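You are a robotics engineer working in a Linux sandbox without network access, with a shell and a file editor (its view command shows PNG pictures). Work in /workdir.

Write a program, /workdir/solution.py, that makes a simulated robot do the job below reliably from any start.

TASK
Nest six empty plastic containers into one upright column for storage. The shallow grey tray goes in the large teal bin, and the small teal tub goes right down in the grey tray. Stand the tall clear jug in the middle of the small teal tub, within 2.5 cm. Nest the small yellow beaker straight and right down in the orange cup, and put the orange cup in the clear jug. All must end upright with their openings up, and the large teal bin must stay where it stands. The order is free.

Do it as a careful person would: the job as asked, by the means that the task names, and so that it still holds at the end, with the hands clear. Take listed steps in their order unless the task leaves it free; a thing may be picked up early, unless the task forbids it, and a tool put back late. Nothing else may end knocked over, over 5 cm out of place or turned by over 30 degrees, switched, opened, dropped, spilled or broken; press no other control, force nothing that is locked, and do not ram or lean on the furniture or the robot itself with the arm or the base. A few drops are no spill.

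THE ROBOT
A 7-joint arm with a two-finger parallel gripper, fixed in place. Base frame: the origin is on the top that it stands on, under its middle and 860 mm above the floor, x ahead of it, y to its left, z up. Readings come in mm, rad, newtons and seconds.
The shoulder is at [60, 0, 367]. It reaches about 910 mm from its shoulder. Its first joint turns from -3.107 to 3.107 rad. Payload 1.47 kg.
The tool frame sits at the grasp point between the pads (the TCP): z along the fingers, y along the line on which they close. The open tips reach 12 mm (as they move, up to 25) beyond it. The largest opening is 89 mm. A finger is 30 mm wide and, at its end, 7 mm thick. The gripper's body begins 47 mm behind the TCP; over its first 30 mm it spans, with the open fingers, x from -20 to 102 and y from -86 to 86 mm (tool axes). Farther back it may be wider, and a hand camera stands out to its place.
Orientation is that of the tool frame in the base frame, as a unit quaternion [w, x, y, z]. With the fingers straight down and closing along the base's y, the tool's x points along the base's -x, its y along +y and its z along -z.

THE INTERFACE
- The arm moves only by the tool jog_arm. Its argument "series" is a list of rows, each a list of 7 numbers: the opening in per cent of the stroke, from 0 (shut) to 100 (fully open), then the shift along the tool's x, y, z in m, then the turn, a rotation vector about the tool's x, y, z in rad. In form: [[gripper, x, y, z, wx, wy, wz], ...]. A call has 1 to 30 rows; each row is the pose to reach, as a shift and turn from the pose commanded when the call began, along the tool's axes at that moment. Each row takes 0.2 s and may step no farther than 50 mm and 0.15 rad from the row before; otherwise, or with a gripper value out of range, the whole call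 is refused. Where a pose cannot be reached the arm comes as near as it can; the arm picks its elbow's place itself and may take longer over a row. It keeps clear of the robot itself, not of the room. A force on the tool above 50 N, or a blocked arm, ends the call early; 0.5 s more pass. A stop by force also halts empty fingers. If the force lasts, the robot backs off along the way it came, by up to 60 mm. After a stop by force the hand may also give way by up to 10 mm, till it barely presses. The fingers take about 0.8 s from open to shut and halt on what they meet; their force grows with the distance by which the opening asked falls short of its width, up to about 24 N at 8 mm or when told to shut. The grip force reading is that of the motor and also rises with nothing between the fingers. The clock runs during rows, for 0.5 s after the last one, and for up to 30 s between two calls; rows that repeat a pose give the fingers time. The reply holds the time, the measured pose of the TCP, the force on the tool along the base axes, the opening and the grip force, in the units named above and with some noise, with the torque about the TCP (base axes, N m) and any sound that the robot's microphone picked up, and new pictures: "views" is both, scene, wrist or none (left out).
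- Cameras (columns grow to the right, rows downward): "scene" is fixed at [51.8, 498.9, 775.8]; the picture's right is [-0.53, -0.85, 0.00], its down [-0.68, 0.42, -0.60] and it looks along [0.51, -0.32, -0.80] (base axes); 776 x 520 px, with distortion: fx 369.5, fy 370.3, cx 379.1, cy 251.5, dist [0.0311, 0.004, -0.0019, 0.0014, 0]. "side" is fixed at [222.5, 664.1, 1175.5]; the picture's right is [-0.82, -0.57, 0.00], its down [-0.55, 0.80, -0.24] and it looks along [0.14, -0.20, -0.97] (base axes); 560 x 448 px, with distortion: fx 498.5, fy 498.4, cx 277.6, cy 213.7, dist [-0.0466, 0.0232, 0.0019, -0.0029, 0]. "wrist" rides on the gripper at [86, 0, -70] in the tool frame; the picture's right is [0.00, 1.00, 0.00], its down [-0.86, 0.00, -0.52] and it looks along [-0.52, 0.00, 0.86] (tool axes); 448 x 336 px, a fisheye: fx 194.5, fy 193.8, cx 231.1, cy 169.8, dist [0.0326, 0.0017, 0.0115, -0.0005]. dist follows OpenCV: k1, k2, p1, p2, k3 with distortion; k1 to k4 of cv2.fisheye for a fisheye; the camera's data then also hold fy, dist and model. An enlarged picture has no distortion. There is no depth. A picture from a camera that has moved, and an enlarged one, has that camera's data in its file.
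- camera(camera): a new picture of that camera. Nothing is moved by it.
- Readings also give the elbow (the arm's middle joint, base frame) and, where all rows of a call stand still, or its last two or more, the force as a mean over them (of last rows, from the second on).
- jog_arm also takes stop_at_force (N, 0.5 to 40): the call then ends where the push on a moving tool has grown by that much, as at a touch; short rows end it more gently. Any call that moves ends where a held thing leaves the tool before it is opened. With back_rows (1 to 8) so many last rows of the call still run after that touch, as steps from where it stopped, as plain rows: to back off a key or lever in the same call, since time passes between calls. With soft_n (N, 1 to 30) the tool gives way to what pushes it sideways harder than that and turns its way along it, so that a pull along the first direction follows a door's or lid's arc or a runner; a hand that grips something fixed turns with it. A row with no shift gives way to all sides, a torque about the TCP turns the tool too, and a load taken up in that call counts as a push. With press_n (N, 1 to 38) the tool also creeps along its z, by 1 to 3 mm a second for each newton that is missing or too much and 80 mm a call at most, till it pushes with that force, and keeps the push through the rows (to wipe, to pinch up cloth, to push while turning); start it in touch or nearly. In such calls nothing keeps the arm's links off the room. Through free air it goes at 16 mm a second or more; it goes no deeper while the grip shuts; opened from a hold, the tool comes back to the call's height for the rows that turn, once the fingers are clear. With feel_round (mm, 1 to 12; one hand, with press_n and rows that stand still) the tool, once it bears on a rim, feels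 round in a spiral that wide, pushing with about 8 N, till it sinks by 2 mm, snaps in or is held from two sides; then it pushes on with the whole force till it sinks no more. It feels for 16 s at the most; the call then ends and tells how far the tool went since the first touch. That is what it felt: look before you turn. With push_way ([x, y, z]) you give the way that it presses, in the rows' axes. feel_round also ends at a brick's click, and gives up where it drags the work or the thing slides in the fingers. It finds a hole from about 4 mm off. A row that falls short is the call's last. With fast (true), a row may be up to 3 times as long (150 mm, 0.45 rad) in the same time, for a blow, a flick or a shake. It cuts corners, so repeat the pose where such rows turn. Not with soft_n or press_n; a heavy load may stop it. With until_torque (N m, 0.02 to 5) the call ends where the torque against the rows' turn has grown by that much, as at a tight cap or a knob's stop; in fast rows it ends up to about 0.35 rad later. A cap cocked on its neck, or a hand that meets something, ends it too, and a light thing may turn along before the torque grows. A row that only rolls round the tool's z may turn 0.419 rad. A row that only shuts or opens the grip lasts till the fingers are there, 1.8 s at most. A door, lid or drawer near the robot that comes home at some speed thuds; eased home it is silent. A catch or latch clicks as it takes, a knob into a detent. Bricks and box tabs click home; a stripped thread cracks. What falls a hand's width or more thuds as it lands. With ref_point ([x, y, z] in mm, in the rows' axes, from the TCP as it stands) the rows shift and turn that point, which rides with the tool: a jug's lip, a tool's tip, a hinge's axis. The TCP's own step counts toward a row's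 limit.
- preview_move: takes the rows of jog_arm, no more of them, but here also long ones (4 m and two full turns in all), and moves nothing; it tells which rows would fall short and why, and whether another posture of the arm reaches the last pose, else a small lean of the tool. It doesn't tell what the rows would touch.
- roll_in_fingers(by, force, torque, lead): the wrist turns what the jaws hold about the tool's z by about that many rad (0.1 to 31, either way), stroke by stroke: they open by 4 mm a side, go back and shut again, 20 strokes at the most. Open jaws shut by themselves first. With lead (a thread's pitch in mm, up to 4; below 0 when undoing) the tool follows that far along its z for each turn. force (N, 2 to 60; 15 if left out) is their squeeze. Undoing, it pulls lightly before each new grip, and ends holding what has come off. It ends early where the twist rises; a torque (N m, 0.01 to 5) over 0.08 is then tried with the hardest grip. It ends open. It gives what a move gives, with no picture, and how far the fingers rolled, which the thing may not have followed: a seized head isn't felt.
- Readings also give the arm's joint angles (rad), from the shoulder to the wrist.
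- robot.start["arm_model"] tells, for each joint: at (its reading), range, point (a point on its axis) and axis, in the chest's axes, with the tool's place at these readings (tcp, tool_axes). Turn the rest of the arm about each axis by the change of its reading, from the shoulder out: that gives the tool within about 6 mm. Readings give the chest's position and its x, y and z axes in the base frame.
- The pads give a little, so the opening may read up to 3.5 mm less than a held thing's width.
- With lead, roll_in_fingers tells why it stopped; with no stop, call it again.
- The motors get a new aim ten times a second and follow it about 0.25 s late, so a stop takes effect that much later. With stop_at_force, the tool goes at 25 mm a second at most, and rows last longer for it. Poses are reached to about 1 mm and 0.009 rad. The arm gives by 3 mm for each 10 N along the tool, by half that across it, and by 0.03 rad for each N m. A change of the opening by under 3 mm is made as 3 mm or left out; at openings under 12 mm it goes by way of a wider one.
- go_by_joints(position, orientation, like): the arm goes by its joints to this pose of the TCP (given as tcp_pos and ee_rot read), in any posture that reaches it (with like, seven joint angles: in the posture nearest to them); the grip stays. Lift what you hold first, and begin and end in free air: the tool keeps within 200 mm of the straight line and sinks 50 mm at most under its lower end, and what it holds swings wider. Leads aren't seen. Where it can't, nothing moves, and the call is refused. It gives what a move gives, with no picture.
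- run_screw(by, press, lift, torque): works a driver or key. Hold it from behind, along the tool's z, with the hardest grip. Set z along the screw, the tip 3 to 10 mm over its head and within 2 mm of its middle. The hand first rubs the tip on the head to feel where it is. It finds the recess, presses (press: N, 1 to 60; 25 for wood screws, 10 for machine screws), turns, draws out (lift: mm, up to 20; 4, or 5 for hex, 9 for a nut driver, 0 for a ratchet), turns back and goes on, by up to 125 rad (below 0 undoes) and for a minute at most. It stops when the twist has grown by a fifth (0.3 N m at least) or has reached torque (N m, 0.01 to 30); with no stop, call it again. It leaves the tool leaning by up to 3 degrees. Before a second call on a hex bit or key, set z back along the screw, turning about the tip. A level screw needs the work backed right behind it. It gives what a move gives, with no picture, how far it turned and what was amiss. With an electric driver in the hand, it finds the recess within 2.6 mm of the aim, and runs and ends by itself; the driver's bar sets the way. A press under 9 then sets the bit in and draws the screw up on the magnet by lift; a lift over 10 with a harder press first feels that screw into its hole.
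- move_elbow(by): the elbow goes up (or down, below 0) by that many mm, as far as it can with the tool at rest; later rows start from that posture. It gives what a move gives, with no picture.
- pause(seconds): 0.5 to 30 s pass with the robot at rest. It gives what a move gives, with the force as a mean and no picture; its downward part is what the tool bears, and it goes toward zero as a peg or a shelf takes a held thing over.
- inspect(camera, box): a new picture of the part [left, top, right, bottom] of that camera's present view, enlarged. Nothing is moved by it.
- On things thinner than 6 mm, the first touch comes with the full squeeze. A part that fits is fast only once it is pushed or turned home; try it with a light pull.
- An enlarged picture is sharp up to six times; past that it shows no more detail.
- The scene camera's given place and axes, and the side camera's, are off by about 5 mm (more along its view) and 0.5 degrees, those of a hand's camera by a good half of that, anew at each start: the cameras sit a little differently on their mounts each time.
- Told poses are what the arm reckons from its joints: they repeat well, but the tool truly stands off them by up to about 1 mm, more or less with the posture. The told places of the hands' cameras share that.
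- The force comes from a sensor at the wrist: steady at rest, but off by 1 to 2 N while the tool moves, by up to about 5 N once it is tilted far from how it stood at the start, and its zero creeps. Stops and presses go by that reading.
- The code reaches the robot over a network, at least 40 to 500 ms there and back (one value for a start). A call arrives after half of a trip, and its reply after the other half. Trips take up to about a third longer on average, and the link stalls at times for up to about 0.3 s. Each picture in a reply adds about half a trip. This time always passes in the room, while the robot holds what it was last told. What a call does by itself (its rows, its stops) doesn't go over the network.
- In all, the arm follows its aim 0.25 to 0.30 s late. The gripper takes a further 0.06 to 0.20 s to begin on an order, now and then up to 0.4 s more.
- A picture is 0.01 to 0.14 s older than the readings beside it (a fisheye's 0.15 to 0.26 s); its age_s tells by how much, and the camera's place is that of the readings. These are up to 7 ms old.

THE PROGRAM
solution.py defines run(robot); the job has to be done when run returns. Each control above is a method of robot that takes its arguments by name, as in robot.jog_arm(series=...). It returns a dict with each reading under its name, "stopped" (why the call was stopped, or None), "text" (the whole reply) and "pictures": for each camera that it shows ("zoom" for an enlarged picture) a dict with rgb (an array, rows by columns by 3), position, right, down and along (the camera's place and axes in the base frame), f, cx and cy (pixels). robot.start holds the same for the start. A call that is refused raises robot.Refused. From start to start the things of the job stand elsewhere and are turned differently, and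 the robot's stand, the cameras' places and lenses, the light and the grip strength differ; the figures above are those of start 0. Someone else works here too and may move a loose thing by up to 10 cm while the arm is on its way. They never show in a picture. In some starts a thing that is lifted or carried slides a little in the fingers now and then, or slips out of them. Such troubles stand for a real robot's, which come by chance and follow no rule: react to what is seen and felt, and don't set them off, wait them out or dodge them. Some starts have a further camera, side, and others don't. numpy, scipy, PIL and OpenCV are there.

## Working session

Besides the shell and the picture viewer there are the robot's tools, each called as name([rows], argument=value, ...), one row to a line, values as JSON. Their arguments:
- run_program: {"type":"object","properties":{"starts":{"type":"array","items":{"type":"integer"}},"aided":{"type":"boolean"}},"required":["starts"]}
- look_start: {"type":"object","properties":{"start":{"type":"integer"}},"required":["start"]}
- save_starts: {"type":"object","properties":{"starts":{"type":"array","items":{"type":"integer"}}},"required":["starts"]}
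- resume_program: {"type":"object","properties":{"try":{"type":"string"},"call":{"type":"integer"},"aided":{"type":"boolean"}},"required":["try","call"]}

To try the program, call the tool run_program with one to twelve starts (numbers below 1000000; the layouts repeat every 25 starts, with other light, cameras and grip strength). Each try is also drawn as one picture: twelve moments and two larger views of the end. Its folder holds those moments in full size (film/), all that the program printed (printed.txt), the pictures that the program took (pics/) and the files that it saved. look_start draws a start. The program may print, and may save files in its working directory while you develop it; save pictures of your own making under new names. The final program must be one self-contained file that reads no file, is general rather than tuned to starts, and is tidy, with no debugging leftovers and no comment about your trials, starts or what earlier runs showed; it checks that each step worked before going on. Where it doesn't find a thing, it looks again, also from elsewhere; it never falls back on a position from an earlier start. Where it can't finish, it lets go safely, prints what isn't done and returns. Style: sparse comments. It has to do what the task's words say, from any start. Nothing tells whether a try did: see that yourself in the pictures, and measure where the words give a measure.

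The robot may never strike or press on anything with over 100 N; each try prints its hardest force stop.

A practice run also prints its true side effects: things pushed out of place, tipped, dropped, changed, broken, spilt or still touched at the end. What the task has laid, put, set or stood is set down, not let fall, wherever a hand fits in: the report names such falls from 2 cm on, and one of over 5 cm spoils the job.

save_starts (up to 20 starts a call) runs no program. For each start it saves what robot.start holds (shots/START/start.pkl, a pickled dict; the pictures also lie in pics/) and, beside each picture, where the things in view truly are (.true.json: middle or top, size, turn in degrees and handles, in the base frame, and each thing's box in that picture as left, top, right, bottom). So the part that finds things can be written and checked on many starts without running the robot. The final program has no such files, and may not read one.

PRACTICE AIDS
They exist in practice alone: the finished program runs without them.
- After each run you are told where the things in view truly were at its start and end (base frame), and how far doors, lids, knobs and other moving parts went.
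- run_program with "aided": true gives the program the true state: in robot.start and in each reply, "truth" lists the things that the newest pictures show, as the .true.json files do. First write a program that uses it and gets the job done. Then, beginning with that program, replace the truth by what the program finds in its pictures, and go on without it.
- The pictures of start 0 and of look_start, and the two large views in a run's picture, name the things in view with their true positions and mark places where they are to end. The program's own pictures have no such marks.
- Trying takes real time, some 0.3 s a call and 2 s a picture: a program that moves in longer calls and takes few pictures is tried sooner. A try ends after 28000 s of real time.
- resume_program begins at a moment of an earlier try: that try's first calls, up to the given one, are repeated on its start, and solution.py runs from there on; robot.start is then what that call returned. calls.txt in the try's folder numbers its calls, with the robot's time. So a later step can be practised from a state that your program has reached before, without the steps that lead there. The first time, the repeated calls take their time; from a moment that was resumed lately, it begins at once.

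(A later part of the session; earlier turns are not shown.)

run_program(starts=[0,2,3,4,5,7,8,9,10,13], aided=true)

```text
start 0: the program ran to its end; ended at 216 s after 138 calls; force stops 0; side effects: none; picture: runs/008_start0/film.png
truly, at the start (base frame, mm): lotion tray middle [652.0, 571.0, 20.0], turned 119.0 degrees; room caddy middle [389.0, 672.0, 30.0], turned -135.0 degrees; capsule tub middle [481.0, 424.0, 30.0], turned -135.0 degrees; litre jug middle [315.0, 339.0, 75.0], turned -121.0 degrees; small beaker middle [240.0, 127.0, 35.0], turned -84.0 degrees; measuring cup middle [384.0, 227.0, 40.0], turned -20.0 degrees
truly, at the end (base frame, mm): lotion tray middle [373.0, 658.0, 24.0], turned 45.0 degrees; room caddy middle [389.0, 672.0, 30.0], turned -135.0 degrees; capsule tub middle [373.0, 658.0, 38.0], turned -135.0 degrees; litre jug middle [374.0, 658.0, 87.0], turned -89.0 degrees; small beaker middle [376.0, 657.0, 55.0], turned 6.0 degrees; measuring cup middle [376.0, 657.0, 56.0], turned 41.0 degrees; open wax tin middle [212.0, 537.0, 7.0], turned -135.0 degrees; face cloth middle [78.0, 400.0, 3.0], its own corners [[66.0, 543.0, 3.0], [-62.0, 393.0, 3.0], [88.0, 263.0, 3.0], [216.0, 413.0, 3.0]], 100% lying open; hand towel middle [211.0, 877.0, 3.0], its own corners [[255.0, 1133.0, 3.0], [-31.0, 824.0, 3.0], [165.0, 628.0, 3.0], [451.0, 938.0, 3.0]], 100% lying open; table scale tare button middle [1.0, 614.0, 19.0], slid to -0.0 (shut 0.0, open 2.0)
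truly, parts that move: table scale tare button slides from 0 (shut) to 2 (open) mm: -0 at the start, -0 to -0 on the way, -0 at the end
143 TROUBLE tub it slipped out of the fingers [515.5, 369.0, 88.4] 0.0 tub [482.0, 422.0, 30.0] y-135 t0
145    then tub [482.0, 422.0, 30.0] y-135 t0

start 2: the program ran to its end; ended at 209 s after 130 calls; force stops 0; side effects: none; picture: runs/008_start2/film.png
truly, at the start (base frame, mm): lotion tray middle [647.0, 554.0, 20.0], turned -140.0 degrees; room caddy middle [353.0, 636.0, 30.0], turned -135.0 degrees; capsule tub middle [486.0, 400.0, 30.0], turned -144.0 degrees; litre jug middle [257.0, 392.0, 75.0], turned 46.0 degrees; small beaker middle [224.0, 277.0, 35.0], turned 57.0 degrees; measuring cup middle [370.0, 266.0, 40.0], turned 52.0 degrees
truly, at the end (base frame, mm): lotion tray middle [325.0, 625.0, 24.0], turned -135.0 degrees; room caddy middle [353.0, 636.0, 30.0], turned -135.0 degrees; capsule tub middle [325.0, 625.0, 38.0], turned -135.0 degrees; litre jug middle [325.0, 625.0, 87.0], turned 46.0 degrees; small beaker middle [330.0, 623.0, 55.0], turned 69.0 degrees; measuring cup middle [330.0, 623.0, 56.0], turned 70.0 degrees; open wax tin middle [177.0, 502.0, 7.0], turned -135.0 degrees; face cloth middle [43.0, 365.0, 3.0], its own corners [[31.0, 508.0, 3.0], [-98.0, 358.0, 3.0], [52.0, 228.0, 3.0], [181.0, 378.0, 3.0]], 100% lying open; table scale tare button middle [-35.0, 579.0, 19.0], slid to -0.0 (shut 0.0, open 2.0); hand towel middle [175.0, 841.0, 3.0], its own corners [[220.0, 1098.0, 3.0], [-66.0, 789.0, 3.0], [129.0, 593.0, 3.0], [415.0, 903.0, 3.0]], 100% lying open
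truly, parts that move: table scale tare button slides from 0 (shut) to 2 (open) mm: -0 at the start, -0 to -0 on the way, -0 at the end
27 MOVED beaker 92 hover beaker [201.0, 188.0, 35.0] y58 t0
29 TROUBLE beaker moved [223.9, 277.3, 192.4] 78.0 beaker [201.0, 188.0, 35.0] y58 t0
32    then beaker [201.0, 188.0, 35.0] y58 t0

start 3: the program ran to its end; ended at 215 s after 120 calls; force stops 0; side effects: none; picture: runs/008_start3/film.png
truly, at the start (base frame, mm): lotion tray middle [901.0, -83.0, 20.0], turned 11.0 degrees; room caddy middle [797.0, 201.0, 30.0], turned -176.0 degrees; capsule tub middle [638.0, -14.0, 30.0], turned -1.0 degrees; litre jug middle [429.0, 25.0, 75.0], turned -16.0 degrees; small beaker middle [268.0, -11.0, 35.0], turned 131.0 degrees; measuring cup middle [372.0, -117.0, 40.0], turned 121.0 degrees; face cloth middle [288.0, 227.0, 3.0], its own corners [[381.0, 337.0, 3.0], [184.0, 322.0, 3.0], [198.0, 124.0, 3.0], [395.0, 139.0, 3.0]], 100% lying open; open wax tin middle [480.0, 230.0, 7.0], turned 180.0 degrees
truly, at the end (base frame, mm): lotion tray middle [784.0, 200.0, 24.0], turned 4.0 degrees; room caddy middle [797.0, 201.0, 30.0], turned -176.0 degrees; capsule tub middle [785.0, 200.0, 38.0], turned -176.0 degrees; litre jug middle [784.0, 200.0, 87.0], turned -54.0 degrees; small beaker middle [775.0, 192.0, 55.0], turned 110.0 degrees; measuring cup middle [775.0, 192.0, 56.0], turned 110.0 degrees; open wax tin middle [480.0, 230.0, 7.0], turned 180.0 degrees; hand towel middle [719.0, 470.0, 3.0], its own corners [[932.0, 620.0, 3.0], [511.0, 604.0, 3.0], [511.0, 328.0, 3.0], [932.0, 344.0, 3.0]], 100% lying open
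truly, parts that move: table scale tare button slides from 0 (shut) to 2 (open) mm: -0 at the start, -0 to -0 on the way, -0 at the end

start 4: the program ran to its end; ended at 181 s after 128 calls; force stops 0; side effects: none; picture: runs/008_start4/film.png
truly, at the start (base frame, mm): lotion tray middle [676.0, 566.0, 20.0], turned -121.0 degrees; room caddy middle [416.0, 658.0, 30.0], turned 44.0 degrees; capsule tub middle [515.0, 412.0, 30.0], turned 119.0 degrees; litre jug middle [320.0, 344.0, 75.0], turned 103.0 degrees; small beaker middle [288.0, 166.0, 35.0], turned 72.0 degrees; measuring cup middle [428.0, 267.0, 40.0], turned -131.0 degrees; open wax tin middle [212.0, 537.0, 7.0], turned -135.0 degrees; face cloth middle [78.0, 400.0, 3.0], its own corners [[66.0, 543.0, 3.0], [-62.0, 393.0, 3.0], [88.0, 263.0, 3.0], [216.0, 413.0, 3.0]], 100% lying open
truly, at the end (base frame, mm): lotion tray middle [698.0, 616.0, 20.0], turned -121.0 degrees; room caddy middle [416.0, 658.0, 30.0], turned 44.0 degrees; capsule tub middle [515.0, 412.0, 30.0], turned 119.0 degrees; litre jug middle [516.0, 413.0, 79.0], turned 82.0 degrees; small beaker middle [523.0, 401.0, 47.0], turned 54.0 degrees; measuring cup middle [522.0, 401.0, 48.0], turned -128.0 degrees; open wax tin middle [212.0, 537.0, 7.0], turned -135.0 degrees
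truly, parts that move: table scale tare button slides from 0 (shut) to 2 (open) mm: -0 at the start, -0 to -0 on the way, -0 at the end
96 MOVED tray 55 hover tray [698.0, 616.0, 20.0] y-121 t0
99 TROUBLE tray moved [648.0, 471.7, 165.4] 36.0 tray [698.0, 616.0, 20.0] y-121 t0
100    then tray [698.0, 616.0, 20.0] y-121 t0
107 TROUBLE tray no grip [610.5, 530.8, 252.5] 88.9 tray [698.0, 616.0, 20.0] y-121 t0
110    then tray [698.0, 616.0, 20.0] y-121 t0
116 TROUBLE tray no grip [610.3, 530.4, 252.7] 88.9 tray [698.0, 616.0, 20.0] y-121 t0
118    then tray [698.0, 616.0, 20.0] y-121 t0
122 TROUBLE tub no grip [466.6, 368.0, 260.5] 88.9 tub [515.0, 412.0, 30.0] y119 t0
128    then tub [515.0, 412.0, 30.0] y119 t0
133 TROUBLE tub no grip [466.1, 368.0, 260.5] 88.9 tub [515.0, 412.0, 30.0] y119 t0
138    then tub [515.0, 412.0, 30.0] y119 t0
143 TROUBLE tub no grip [467.2, 368.7, 260.9] 88.9 tub [515.0, 412.0, 30.0] y119 t0
149    then tub [515.0, 412.0, 30.0] y119 t0

start 5: the program ran to its end; ended at 232 s after 141 calls; force stops 0; side effects: none; picture: runs/008_start5/film.png
truly, at the start (base frame, mm): lotion tray middle [636.0, 594.0, 20.0], turned -135.0 degrees; room caddy middle [465.0, 697.0, 30.0], turned 46.0 degrees; capsule tub middle [506.0, 418.0, 30.0], turned 107.0 degrees; litre jug middle [238.0, 316.0, 75.0], turned -135.0 degrees; small beaker middle [286.0, 190.0, 35.0], turned -24.0 degrees; measuring cup middle [389.0, 262.0, 40.0], turned -135.0 degrees
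truly, at the end (base frame, mm): lotion tray middle [427.0, 675.0, 24.0], turned -134.0 degrees; room caddy middle [465.0, 697.0, 30.0], turned 46.0 degrees; capsule tub middle [427.0, 676.0, 38.0], turned -134.0 degrees; litre jug middle [427.0, 677.0, 87.0], turned -93.0 degrees; small beaker middle [424.0, 677.0, 55.0], turned 23.0 degrees; measuring cup middle [424.0, 677.0, 56.0], turned -67.0 degrees; open wax tin middle [212.0, 537.0, 7.0], turned -135.0 degrees; hand towel middle [211.0, 877.0, 3.0], its own corners [[255.0, 1133.0, 3.0], [-31.0, 824.0, 3.0], [165.0, 628.0, 3.0], [451.0, 938.0, 3.0]], 100% lying open
truly, parts that move: table scale tare button slides from 0 (shut) to 2 (open) mm: -0 at the start, -0 to -0 on the way, -0 at the end
148 TROUBLE tub it slipped out of the fingers [481.9, 497.4, 154.2] 0.0 tub [503.0, 424.0, 30.0] y107 t0
150    then tub [503.0, 424.0, 30.0] y107 t0

start 7: the program ran to its end; ended at 190 s after 122 calls; force stops 0; side effects: none; picture: runs/008_start7/film.png
truly, at the start (base frame, mm): lotion tray middle [587.0, -655.0, 20.0], turned -43.0 degrees; room caddy middle [636.0, -354.0, 30.0], turned 135.0 degrees; capsule tub middle [421.0, -484.0, 30.0], turned 25.0 degrees; litre jug middle [271.0, -214.0, 75.0], turned 173.0 degrees; small beaker middle [113.0, -180.0, 35.0], turned 175.0 degrees; measuring cup middle [156.0, -303.0, 40.0], turned 111.0 degrees
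truly, at the end (base frame, mm): lotion tray middle [637.0, -354.0, 24.0], turned -45.0 degrees; room caddy middle [636.0, -354.0, 30.0], turned 135.0 degrees; capsule tub middle [638.0, -355.0, 38.0], turned -45.0 degrees; litre jug middle [638.0, -355.0, 87.0], turned -175.0 degrees; small beaker middle [632.0, -365.0, 55.0], turned -128.0 degrees; measuring cup middle [632.0, -365.0, 56.0], turned 159.0 degrees; open wax tin middle [502.0, -177.0, 7.0], turned 135.0 degrees; hand towel middle [841.0, -175.0, 3.0], its own corners [[1098.0, -220.0, 3.0], [789.0, 66.0, 3.0], [593.0, -129.0, 3.0], [902.0, -416.0, 3.0]], 100% lying open; table scale tare button middle [579.0, 35.0, 19.0], slid to -0.0 (shut 0.0, open 2.0); face cloth middle [365.0, -43.0, 3.0], its own corners [[508.0, -31.0, 3.0], [358.0, 98.0, 3.0], [228.0, -53.0, 3.0], [378.0, -181.0, 3.0]], 100% lying open
truly, parts that move: table scale tare button slides from 0 (shut) to 2 (open) mm: -0 at the start, -0 to -0 on the way, -0 at the end

start 8: the program ran to its end; ended at 277 s after 130 calls; force stops 0; side effects: none; picture: runs/008_start8/film.png
truly, at the start (base frame, mm): lotion tray middle [649.0, 571.0, 20.0], turned 47.0 degrees; room caddy middle [431.0, 651.0, 30.0], turned -128.0 degrees; capsule tub middle [481.0, 424.0, 30.0], turned -135.0 degrees; litre jug middle [329.0, 353.0, 75.0], turned -129.0 degrees; small beaker middle [235.0, 184.0, 35.0], turned 162.0 degrees; measuring cup middle [431.0, 269.0, 40.0], turned 150.0 degrees; face cloth middle [78.0, 400.0, 3.0], its own corners [[66.0, 543.0, 3.0], [-62.0, 393.0, 3.0], [88.0, 263.0, 3.0], [217.0, 413.0, 3.0]], 100% lying open; open wax tin middle [212.0, 537.0, 7.0], turned -135.0 degrees
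truly, at the end (base frame, mm): lotion tray middle [396.0, 625.0, 24.0], turned 52.0 degrees; room caddy middle [431.0, 651.0, 30.0], turned -128.0 degrees; capsule tub middle [396.0, 625.0, 38.0], turned -128.0 degrees; litre jug middle [396.0, 625.0, 87.0], turned -143.0 degrees; small beaker middle [400.0, 617.0, 55.0], turned 139.0 degrees; measuring cup middle [400.0, 618.0, 56.0], turned 154.0 degrees; open wax tin middle [212.0, 537.0, 7.0], turned -135.0 degrees; face cloth middle [78.0, 400.0, 3.0], its own corners [[66.0, 543.0, 3.0], [-62.0, 393.0, 3.0], [88.0, 263.0, 3.0], [217.0, 413.0, 3.0]], 100% lying open
truly, parts that move: table scale tare button slides from 0 (shut) to 2 (open) mm: -0 at the start, -0 to -0 on the way, -0 at the end
175 MOVED tub 72 hover tub [550.0, 446.0, 30.0] y-134 t0
178 TROUBLE tub moved [514.8, 368.9, 186.7] 29.9 tub [550.0, 446.0, 30.0] y-134 t0
182    then tub [550.0, 446.0, 30.0] y-134 t0

start 9: the program ran to its end; ended at 188 s after 119 calls; force stops 0; side effects: none; picture: runs/008_start9/film.png
truly, at the start (base frame, mm): lotion tray middle [915.0, -47.0, 20.0], turned -54.0 degrees; room caddy middle [750.0, 200.0, 30.0], turned 180.0 degrees; capsule tub middle [650.0, -68.0, 30.0], turned -38.0 degrees; litre jug middle [470.0, 60.0, 75.0], turned 180.0 degrees; small beaker middle [274.0, -26.0, 35.0], turned 5.0 degrees; measuring cup middle [476.0, -114.0, 40.0], turned -80.0 degrees; face cloth middle [338.0, 227.0, 3.0], its own corners [[431.0, 337.0, 3.0], [234.0, 322.0, 3.0], [248.0, 124.0, 3.0], [445.0, 139.0, 3.0]], 100% lying open; open wax tin middle [530.0, 230.0, 7.0], turned 180.0 degrees; table scale tare button middle [435.0, 434.0, 19.0], slid to -0.0 (shut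 0.0, open 2.0); snap stud middle [179.0, 354.0, 7.0], turned 3.0 degrees
truly, at the end (base frame, mm): lotion tray middle [736.0, 199.0, 24.0], turned 0.0 degrees; room caddy middle [750.0, 200.0, 30.0], turned 180.0 degrees; capsule tub middle [736.0, 199.0, 38.0], turned 0.0 degrees; litre jug middle [736.0, 199.0, 87.0], turned -149.0 degrees; small beaker middle [734.0, 201.0, 55.0], turned 47.0 degrees; measuring cup middle [734.0, 200.0, 56.0], turned -25.0 degrees; open wax tin middle [530.0, 230.0, 7.0], turned 180.0 degrees; hand towel middle [769.0, 470.0, 3.0], its own corners [[982.0, 620.0, 3.0], [561.0, 604.0, 3.0], [561.0, 328.0, 3.0], [982.0, 344.0, 3.0]], 100% lying open; face cloth middle [338.0, 227.0, 3.0], its own corners [[431.0, 337.0, 3.0], [234.0, 322.0, 3.0], [248.0, 124.0, 3.0], [445.0, 139.0, 3.0]], 100% lying open; table scale tare button middle [435.0, 434.0, 19.0], slid to -0.0 (shut 0.0, open 2.0)
truly, parts that move: table scale tare button slides from 0 (shut) to 2 (open) mm: -0 at the start, -0 to -0 on the way, -0 at the end

start 10: the program ran to its end; ended at 250 s after 139 calls; force stops 0; side effects: none; picture: runs/008_start10/film.png
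truly, at the start (base frame, mm): lotion tray middle [898.0, -63.0, 20.0], turned 122.0 degrees; room caddy middle [811.0, 191.0, 30.0], turned -172.0 degrees; capsule tub middle [571.0, -55.0, 30.0], turned -58.0 degrees; litre jug middle [358.0, 43.0, 75.0], turned -127.0 degrees; small beaker middle [219.0, -74.0, 35.0], turned 92.0 degrees; measuring cup middle [395.0, -126.0, 40.0], turned 179.0 degrees
truly, at the end (base frame, mm): lotion tray middle [797.0, 189.0, 24.0], turned -172.0 degrees; room caddy middle [811.0, 191.0, 30.0], turned -172.0 degrees; capsule tub middle [798.0, 189.0, 38.0], turned 8.0 degrees; litre jug middle [799.0, 188.0, 87.0], turned -147.0 degrees; small beaker middle [799.0, 189.0, 55.0], turned 106.0 degrees; measuring cup middle [799.0, 190.0, 56.0], turned 179.0 degrees; open wax tin middle [480.0, 230.0, 7.0], turned 180.0 degrees; hand towel middle [719.0, 470.0, 3.0], its own corners [[932.0, 620.0, 3.0], [511.0, 604.0, 3.0], [511.0, 328.0, 3.0], [932.0, 344.0, 3.0]], 100% lying open
truly, parts that move: table scale tare button slides from 0 (shut) to 2 (open) mm: -0 at the start, -0 to -0 on the way, -0 at the end
112 MOVED tray 43 hover tray [925.0, -30.0, 20.0] y122 t0
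115 TROUBLE tray moved [828.4, 5.1, 165.7] 35.6 tray [925.0, -30.0, 20.0] y122 t0
118    then tray [925.0, -30.0, 20.0] y122 t0

start 13: the program ran to its end; ended at 204 s after 122 calls; force stops 0; side effects: none; picture: runs/008_start13/film.png
truly, at the start (base frame, mm): lotion tray middle [914.0, -57.0, 20.0], turned -132.0 degrees; room caddy middle [700.0, 200.0, 30.0], turned 180.0 degrees; capsule tub middle [587.0, -4.0, 30.0], turned 92.0 degrees; litre jug middle [429.0, 45.0, 75.0], turned 87.0 degrees; small beaker middle [287.0, 14.0, 35.0], turned 73.0 degrees; measuring cup middle [383.0, -111.0, 40.0], turned 173.0 degrees
truly, at the end (base frame, mm): lotion tray middle [701.0, 200.0, 24.0], turned 180.0 degrees; room caddy middle [700.0, 200.0, 30.0], turned 180.0 degrees; capsule tub middle [702.0, 200.0, 38.0], turned 0.0 degrees; litre jug middle [702.0, 200.0, 87.0], turned 105.0 degrees; small beaker middle [705.0, 195.0, 55.0], turned 119.0 degrees; measuring cup middle [704.0, 196.0, 56.0], turned -136.0 degrees; open wax tin middle [480.0, 230.0, 7.0], turned 180.0 degrees; hand towel middle [719.0, 470.0, 3.0], its own corners [[932.0, 620.0, 3.0], [511.0, 604.0, 3.0], [511.0, 328.0, 3.0], [932.0, 344.0, 3.0]], 100% lying open; table scale tare button middle [385.0, 434.0, 19.0], slid to -0.0 (shut 0.0, open 2.0); face cloth middle [288.0, 227.0, 3.0], its own corners [[381.0, 337.0, 3.0], [184.0, 322.0, 3.0], [198.0, 124.0, 3.0], [395.0, 139.0, 3.0]], 100% lying open
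truly, parts that move: table scale tare button slides from 0 (shut) to 2 (open) mm: -0 at the start, -0 to -0 on the way, -0 at the end
```

```bash
cd /workdir
for s in 0 2 3 4 5 7 8 9 10 13; do echo "== $s: $(grep 'tub grip' runs/008_start$s/say.txt | head -1 | cut -d' ' -f6-)"; grep inhand runs/008_start$s/say.txt | python3 -c "
import sys,re
o=''
for l in sys.stdin:
    v=[float(x) for x in re.search(r'\[(.*?)\]',l).group(1).split()]; w=l.split(']')[1].split()
    o+=' %s:%.0f/t%s/w%s'%(w[1][:3],sum(x*x for x in v)**.5,l.split(' t')[-1].strip(),w[0])
print(o)"; grep -E ' down ' runs/008_start$s/say.txt | sed -E 's/.*down (\w)\w* \[([^]]*)\] \[([^]]*)\] ([0-9.]*) (\w*) \[[^,]*,[^,]*, ([0-9]*).*t([0-9]+) .*/\5 \1 z\6 t\7;/' | tr '\n' ' '; echo; done; grep -A4 'tub grip' runs/008_start5/say.txt | head -12
```

```text
== 0: roll 6 slant 0 wd 513 [15. 64. 64.] holdslant 0
 bea:0/t0/w59.5 bea:1/t0/w59.5 cup:1/t0/w12.5 cup:1/t10/w12.5 tra:1/t4/w2.9 tra:4/t3/w2.9 tra:1/t3/w2.9 tub:1/t1/w2.9 tub:9/t4/w2.9 tub:1/t4/w2.9 jug:1/t1/w3.1 jug:1/t1/w3.1
beaker T z57 t0; cup T z60 t11; tray T z27 t2; tub T z43 t4; jug T z88 t1; 
== 2: roll -1 slant 0 wd 507 [ 0. 64. 64.] holdslant 0
 bea:1/t0/w59.6 bea:1/t0/w59.6 cup:1/t0/w11.5 cup:1/t11/w11.5 tra:0/t1/w2.8 tra:0/t1/w2.8 tub:1/t0/w2.8 tub:1/t0/w2.8 jug:1/t0/w7.6 jug:1/t0/w7.6
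beaker T z56 t0; cup F z59 t11; tray T z24 t0; tub T z38 t0; jug T z87 t0; 
== 3: roll -90 slant 0 wd 588 [84. -0. 64.] holdslant 0
 bea:1/t0/w58.4 bea:1/t0/w58.4 cup:0/t1/w11.2 cup:1/t11/w11.2 tra:1/t14/w2.8 tra:0/t0/w2.8 tub:1/t1/w2.8 tub:2/t0/w2.8 jug:1/t1/w7.6 jug:1/t1/w7.6
beaker T z57 t0; cup F z60 t11; tray T z24 t0; tub T z38 t0; jug T z88 t1; 
== 4: 
 bea:0/t0/w58.3 bea:0/t0/w57.2 cup:0/t1/w11.9 cup:1/t11/w11.9 jug:2/t0/w6.5 jug:0/t0/w4.3
beaker T z56 t0; cup T z60 t11; jug T z79 t0; 
== 5: roll -33 slant 0 wd 579 [84. -0. 64.] holdslant 0
 bea:1/t0/w59.7 bea:1/t1/w59.7 cup:1/t0/w10.8 cup:1/t10/w10.8 tra:1/t0/w2.9 tra:3/t2/w2.9 tra:1/t2/w2.9 tub:1/t0/w2.9 tub:0/t0/w2.9 tub:2/t1/w2.9 jug:2/t0/w5.5 jug:4/t2/w4.4 jug:0/t2/w4.0
beaker T z56 t1; cup F z60 t10; tray T z26 t1; tub T z38 t0; jug T z88 t1; 
== 7: roll 79 slant 0 wd 593 [ -0. -64.  64.] holdslant 0
 bea:1/t0/w57.6 bea:1/t1/w57.6 cup:1/t1/w10.8 cup:0/t11/w10.8 tra:1/t14/w2.8 tra:1/t1/w2.8 tub:2/t0/w2.8 tub:3/t0/w2.8 tub:1/t0/w2.8 jug:2/t1/w6.0 jug:2/t1/w4.4
beaker T z58 t0; cup F z60 t11; tray T z24 t0; tub T z38 t0; jug T z88 t1; 
== 8: roll 6 slant 0 wd 513 [15. 64. 64.] holdslant 0
 bea:1/t0/w59.2 bea:0/t0/w59.2 cup:1/t0/w13.3 cup:1/t10/w13.3 tra:0/t1/w2.9 tra:1/t1/w2.9 tub:1/t0/w2.9 tub:0/t0/w2.9 jug:1/t0/w2.9 jug:1/t1/w2.9
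beaker T z56 t0; cup F z59 t11; tray T z24 t0; tub T z38 t0; jug T z87 t0; 
== 9: roll -26 slant 0 wd 491 [ -0. -64.  64.] holdslant 0
 bea:1/t0/w59.5 bea:0/t0/w59.5 cup:1/t0/w10.8 cup:0/t11/w10.8 tra:1/t4/w2.8 tra:1/t0/w2.8 tub:1/t0/w2.8 tub:1/t0/w2.8 jug:1/t0/w7.7 jug:1/t0/w7.7
beaker T z56 t0; cup T z59 t11; tray T z24 t0; tub T z38 t0; jug T z87 t0; 
== 10: roll 30 slant 0 wd 395 [-84.   0.  64.] holdslant 0
 bea:1/t0/w59.2 bea:1/t0/w59.2 cup:1/t1/w11.2 cup:1/t10/w11.2 tra:1/t4/w2.9 tra:5/t4/w3.3 tra:0/t5/w3.3 tub:1/t1/w2.9 tub:6/t1/w2.9 tub:1/t1/w2.9 jug:1/t1/w7.3 jug:3/t2/w3.5 jug:1/t2/w3.5
beaker T z59 t0; cup F z61 t11; tray T z30 t4; tub T z38 t0; jug T z89 t2; 
== 13: roll 92 slant 0 wd 517 [ -0. -64.  64.] holdslant 0
 bea:1/t0/w57.6 bea:1/t0/w57.6 cup:2/t0/w11.6 cup:1/t13/w11.6 tra:1/t4/w2.9 tra:1/t0/w2.9 tub:1/t0/w2.9 tub:3/t0/w2.9 tub:0/t0/w2.9 jug:1/t0/w8.1 jug:1/t1/w8.1
beaker T z56 t0; cup F z59 t13; tray T z24 t0; tub T z38 t0; jug T z87 t0; 
134 tub grip cost 0.1 roll -33 slant 0 wd 579 [84. -0. 64.] holdslant 0
144 shut 2.9 [0.2, -0.7, -0.1] [0.14, -0.02, 0.0]
146   inhand [-0.9 -0.2  0.6] 2.9 tub [505.0, 418.0, 55.0] y107 t0
148 TROUBLE tub it slipped out of the fingers [481.9, 497.4, 154.2] 0.0 tub [503.0, 424.0, 30.0] y107 t0
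150    then tub [503.0, 424.0, 30.0] y107 t0
158 tub grip cost 0.1 roll -33 slant 0 wd 582 [84. -0. 64.] holdslant 0
167 shut 2.9 [0.1, 0.0, 0.1] [-0.03, 0.07, -0.04]
169   inhand [-0.  -0.2  0.1] 2.9 tub [503.0, 425.0, 55.0] y107 t0
177   inhand [ 1.5 -1.4  1.2] 2.9 tub [425.0, 675.0, 102.0] y-134 t1
177 seat cost 6.5 roll 73 wd 615 [-0.  0.  4.]
```

```bash
cd /workdir && ls && cat src/a_geom.py
```

```text
build_aided.sh
ex1.py
ex2.py
ex3.py
ex4.py
lib0.py
mont.py
pics
plantest.py
runs
shots
solution.py
src
start0
tab.py
v
"""Nest six containers: beaker in cup, cup in jug, tray in bin, tub in tray, jug in tub.

Lengths are in mm and poses are 4x4 matrices in the base frame. A container's
frame sits at the middle of its underside, with z towards its opening.
"""
from functools import lru_cache
from itertools import product

import cv2
import numpy as np
from scipy.spatial.transform import Rotation

DEG = np.pi / 180
WALL = 3.0
FLOOR = 4.0
TAPER = 3 * DEG
STROKE = 89.0
SHOULDER = np.array([60.0, 0.0, 367.0])
WRIST_RANGE = (152.0, 632.0)
MAX_ROLL = 140 * DEG
PLATE = (np.array([-137.0, -130.0, 0.0]), np.array([142.0, 217.0, 100.0]))
FINGERS_DOWN = np.diag([1.0, -1.0, -1.0, 1.0])


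class Trouble(Exception):
    """A step did not go as planned and has to be tried afresh."""


# ---------------------------------------------------------------- poses

def shift(x=0.0, y=0.0, z=0.0):
    T = np.eye(4)
    T[:3, 3] = x, y, z
    return T


def turn(x=0.0, y=0.0, z=0.0):
    T = np.eye(4)
    T[:3, :3] = cv2.Rodrigues(np.array([x, y, z], float))[0]
    return T


def inv(T):
    return np.linalg.inv(T)


def apply(T, points):
    return points @ T[:3, :3].T + T[:3, 3]


def rotvec(T):
    return Rotation.from_matrix(T[:3, :3]).as_rotvec()


def wrap(angle):
    return (angle + np.pi) % (2 * np.pi) - np.pi


def unit(v):
    return v / (np.linalg.norm(v, axis=-1, keepdims=True) + 1e-12)


def apart(A, B):
    """Distance and angle between two poses."""
    return np.linalg.norm(A[:3, 3] - B[:3, 3]), np.linalg.norm(rotvec(inv(A) @ B))


def slant(T):
    return np.arccos(np.clip(T[2, 2], -1, 1))


def heading(T):
    """The turn about the vertical that is left when the slant is taken out."""
    return np.arctan2(T[1, 0] - T[0, 1], T[0, 0] + T[1, 1])


def polar(T):
    x, y = T[:2, 3] - SHOULDER[:2]
    return np.hypot(x, y), np.arctan2(y, x)


def roll(tool):
    """How far the hand's camera is turned from pointing away from the base."""
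    return wrap(heading(tool @ FINGERS_DOWN) - polar(tool)[1])


def wrist_distance(tool):
    axis = tool[:3, 2]
    d = tool[:3, 3] - 247 * axis - SHOULDER
    along = d @ axis
    return np.hypot(along, np.linalg.norm(d - along * axis) - 76)


def reachable(tool):
    return WRIST_RANGE[0] <= wrist_distance(tool) <= WRIST_RANGE[1] and abs(roll(tool)) <= MAX_ROLL


# ---------------------------------------------------------------- shapes

class Shape:
    """An open container: a rounded box, or a tapered round one if it has no width."""

    def __init__(self, colour, length, width, height):
        self.colour, self.height = colour, height
        self.round = width is None
        self.half = np.array([length, width or length]) / 2
        self.corner = length / 2 if self.round else 7.0
        self.taper = np.tan(TAPER) if self.round else 0.0
        self.wall = WALL + 0.05 * self.corner if self.round else WALL
        self.span = self.corner if self.round else np.linalg.norm(self.half)
        self.surface = np.vstack([self.ring(z, self.taper * (z - height), 12)[0]
                                  for z in np.linspace(0, height, 2 + height // 30)])

    def ring(self, z, grow=0.0, spacing=4.0):
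        """Points round the outline at height z, and their outward normals."""
        if self.round:
            a = np.linspace(0, 2 * np.pi, int(2 * np.pi * self.corner / spacing), endpoint=False)
            normals = np.stack([np.cos(a), np.sin(a), 0 * a], 1)
            return normals * (self.corner + grow) + [0, 0, z], normals
        points, normals = [], []
        for k in range(4):
            out, along = turn(z=k * np.pi / 2)[:3, :2].T
            reach = self.half[1 - k % 2] - self.corner + min(grow, 0)
            for s in np.linspace(-reach, reach, int(2 * reach / spacing) + 1):
                points.append(out * (self.half[k % 2] + grow) + along * s + [0, 0, z])
                normals.append(out)
        return np.array(points), np.array(normals)

    def outside(self, points):
        """Level distance of points from the outer wall; negative within it."""
        q = np.abs(points[..., :2]) - (self.half - self.corner)
        d = np.linalg.norm(np.maximum(q, 0), axis=-1) + np.minimum(q.max(-1), 0) - self.corner
        return d + self.taper * (self.height - np.clip(points[..., 2], 0, self.height))

    def distance(self, points):
        d, z = self.outside(points), points[..., 2]

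        def slab(side, top):
            up = np.abs(z - top / 2) - top / 2
            return np.hypot(np.maximum(side, 0), np.maximum(up, 0)) + np.minimum(np.maximum(side, up), 0)

        return np.minimum(slab(np.abs(d + self.wall / 2) - self.wall / 2, self.height), slab(d, FLOOR))


SHAPES = {
    "bin": Shape("teal", 300, 200, 60),
    "tray": Shape("grey", 190, 150, 40),
    "tub": Shape("teal", 170, 130, 60),
    "jug": Shape("blue", 110, None, 150),
    "cup": Shape("orange", 70, None, 80),
    "beaker": Shape("yellow", 60, None, 70),
}
STEPS = [("beaker", "cup"), ("cup", "jug"), ("tray", "bin"), ("tub", "tray"), ("jug", "tub")]


def linkage(opening):
    """Angle of a knuckle, and y and z of the joint that carries its finger."""
    angle = np.arcsin((opening / 2 - 9) / 55)
    return angle, 35 + 55 * np.sin(angle), 55 * np.cos(angle) - 90.9


def tip(opening):
    return linkage(opening)[2] + 60.5


@lru_cache(maxsize=None)
def hand_points(opening):
    """Points on the surface of the hand, in the tool frame."""
    def line(a, b, spacing):
        return np.linspace(a, b, int(np.linalg.norm(np.subtract(a, b)) / spacing) + 2)

    angle, y, z = linkage(opening)
    bend = [(35 + 55.5 * np.sin(angle + a), 55.5 * np.cos(angle + a) - 90.9) for a in (0.42, 0.52)]
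    profiles = [((-15, 0, 15), [(y - 26, z + 20), (y - 26, z + 60.5), (y - 19.7, z + 60.5), (y - 19.7, z + 20)]),
                ((-8, 8), [(y - 13.5, z + 50), (y - 13.5, z + 20), (y - 10, z + 18.5), (y + 4, z + 4),
                           *bend, (45, -90)])]
    half = [(x, *p) for xs, corners in profiles for x in xs
            for a, b in zip(corners, corners[1:]) for p in line(a, b, 5)]
    for depth, dx, dy in ((-47, 17, 42), (-55, 20, 49), (-80, 25, 50), (-110, 31, 48), (-150, 38, 38),
                          (-200, 42, 42), (-250, 45, 45)):
        corners = [(-dx, 0), (-dx, dy - 6), (6 - dx, dy), (dx - 6, dy), (dx, dy - 6), (dx, 0)]
        half += [(*p, depth) for a, b in zip(corners, corners[1:]) for p in line(a, b, 15)]
    brackets = [((-52, -80), (-52, -125)), ((-30, -80), (-52, -80)), ((70, -78), (100, -60)),
                ((100, -60), (116, -88)), ((70, -78), (85, -104)), ((85, -95), (35, -130))]
    half += [(p[0], w, p[1]) for a, b in brackets for p in line(a, b, 10) for w in (5, 16)]
    half = np.array(half)
    return np.vstack([half, half * [1, -1, 1]])


def clearance(points, poses):
    """Least distance from the points to the containers and the robot's stand."""
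    low, high = PLATE
    beyond = np.maximum(low - points, points - high)
    least = (np.linalg.norm(np.maximum(beyond, 0), axis=1) + np.minimum(beyond.max(1), 0)).min()
    least = min(least, np.hypot(*(points[:, :2] - SHOULDER[:2]).T).min() - 60)
    for name, T in poses.items():
        shape = SHAPES[name]
        local = (points - T[:3, 3]) @ T[:3, :3]
        local = local[(local[:, 2] < shape.height + 60) & (np.abs(local[:, :2]).max(1) < shape.half[0] + 60)]
        if len(local):
            least = min(least, shape.distance(local).min())
    return min(least, 60.0)


def hand_clearance(tool, opening, poses):
    """Clearance of the hand on its way straight down to this pose."""
    points = apply(tool, hand_points(round(opening)))
    return min(4 * (points[:, 2].min() - 3), clearance(np.vstack([points + [0, 0, h] for h in (0, 12, 30)]), poses))
```

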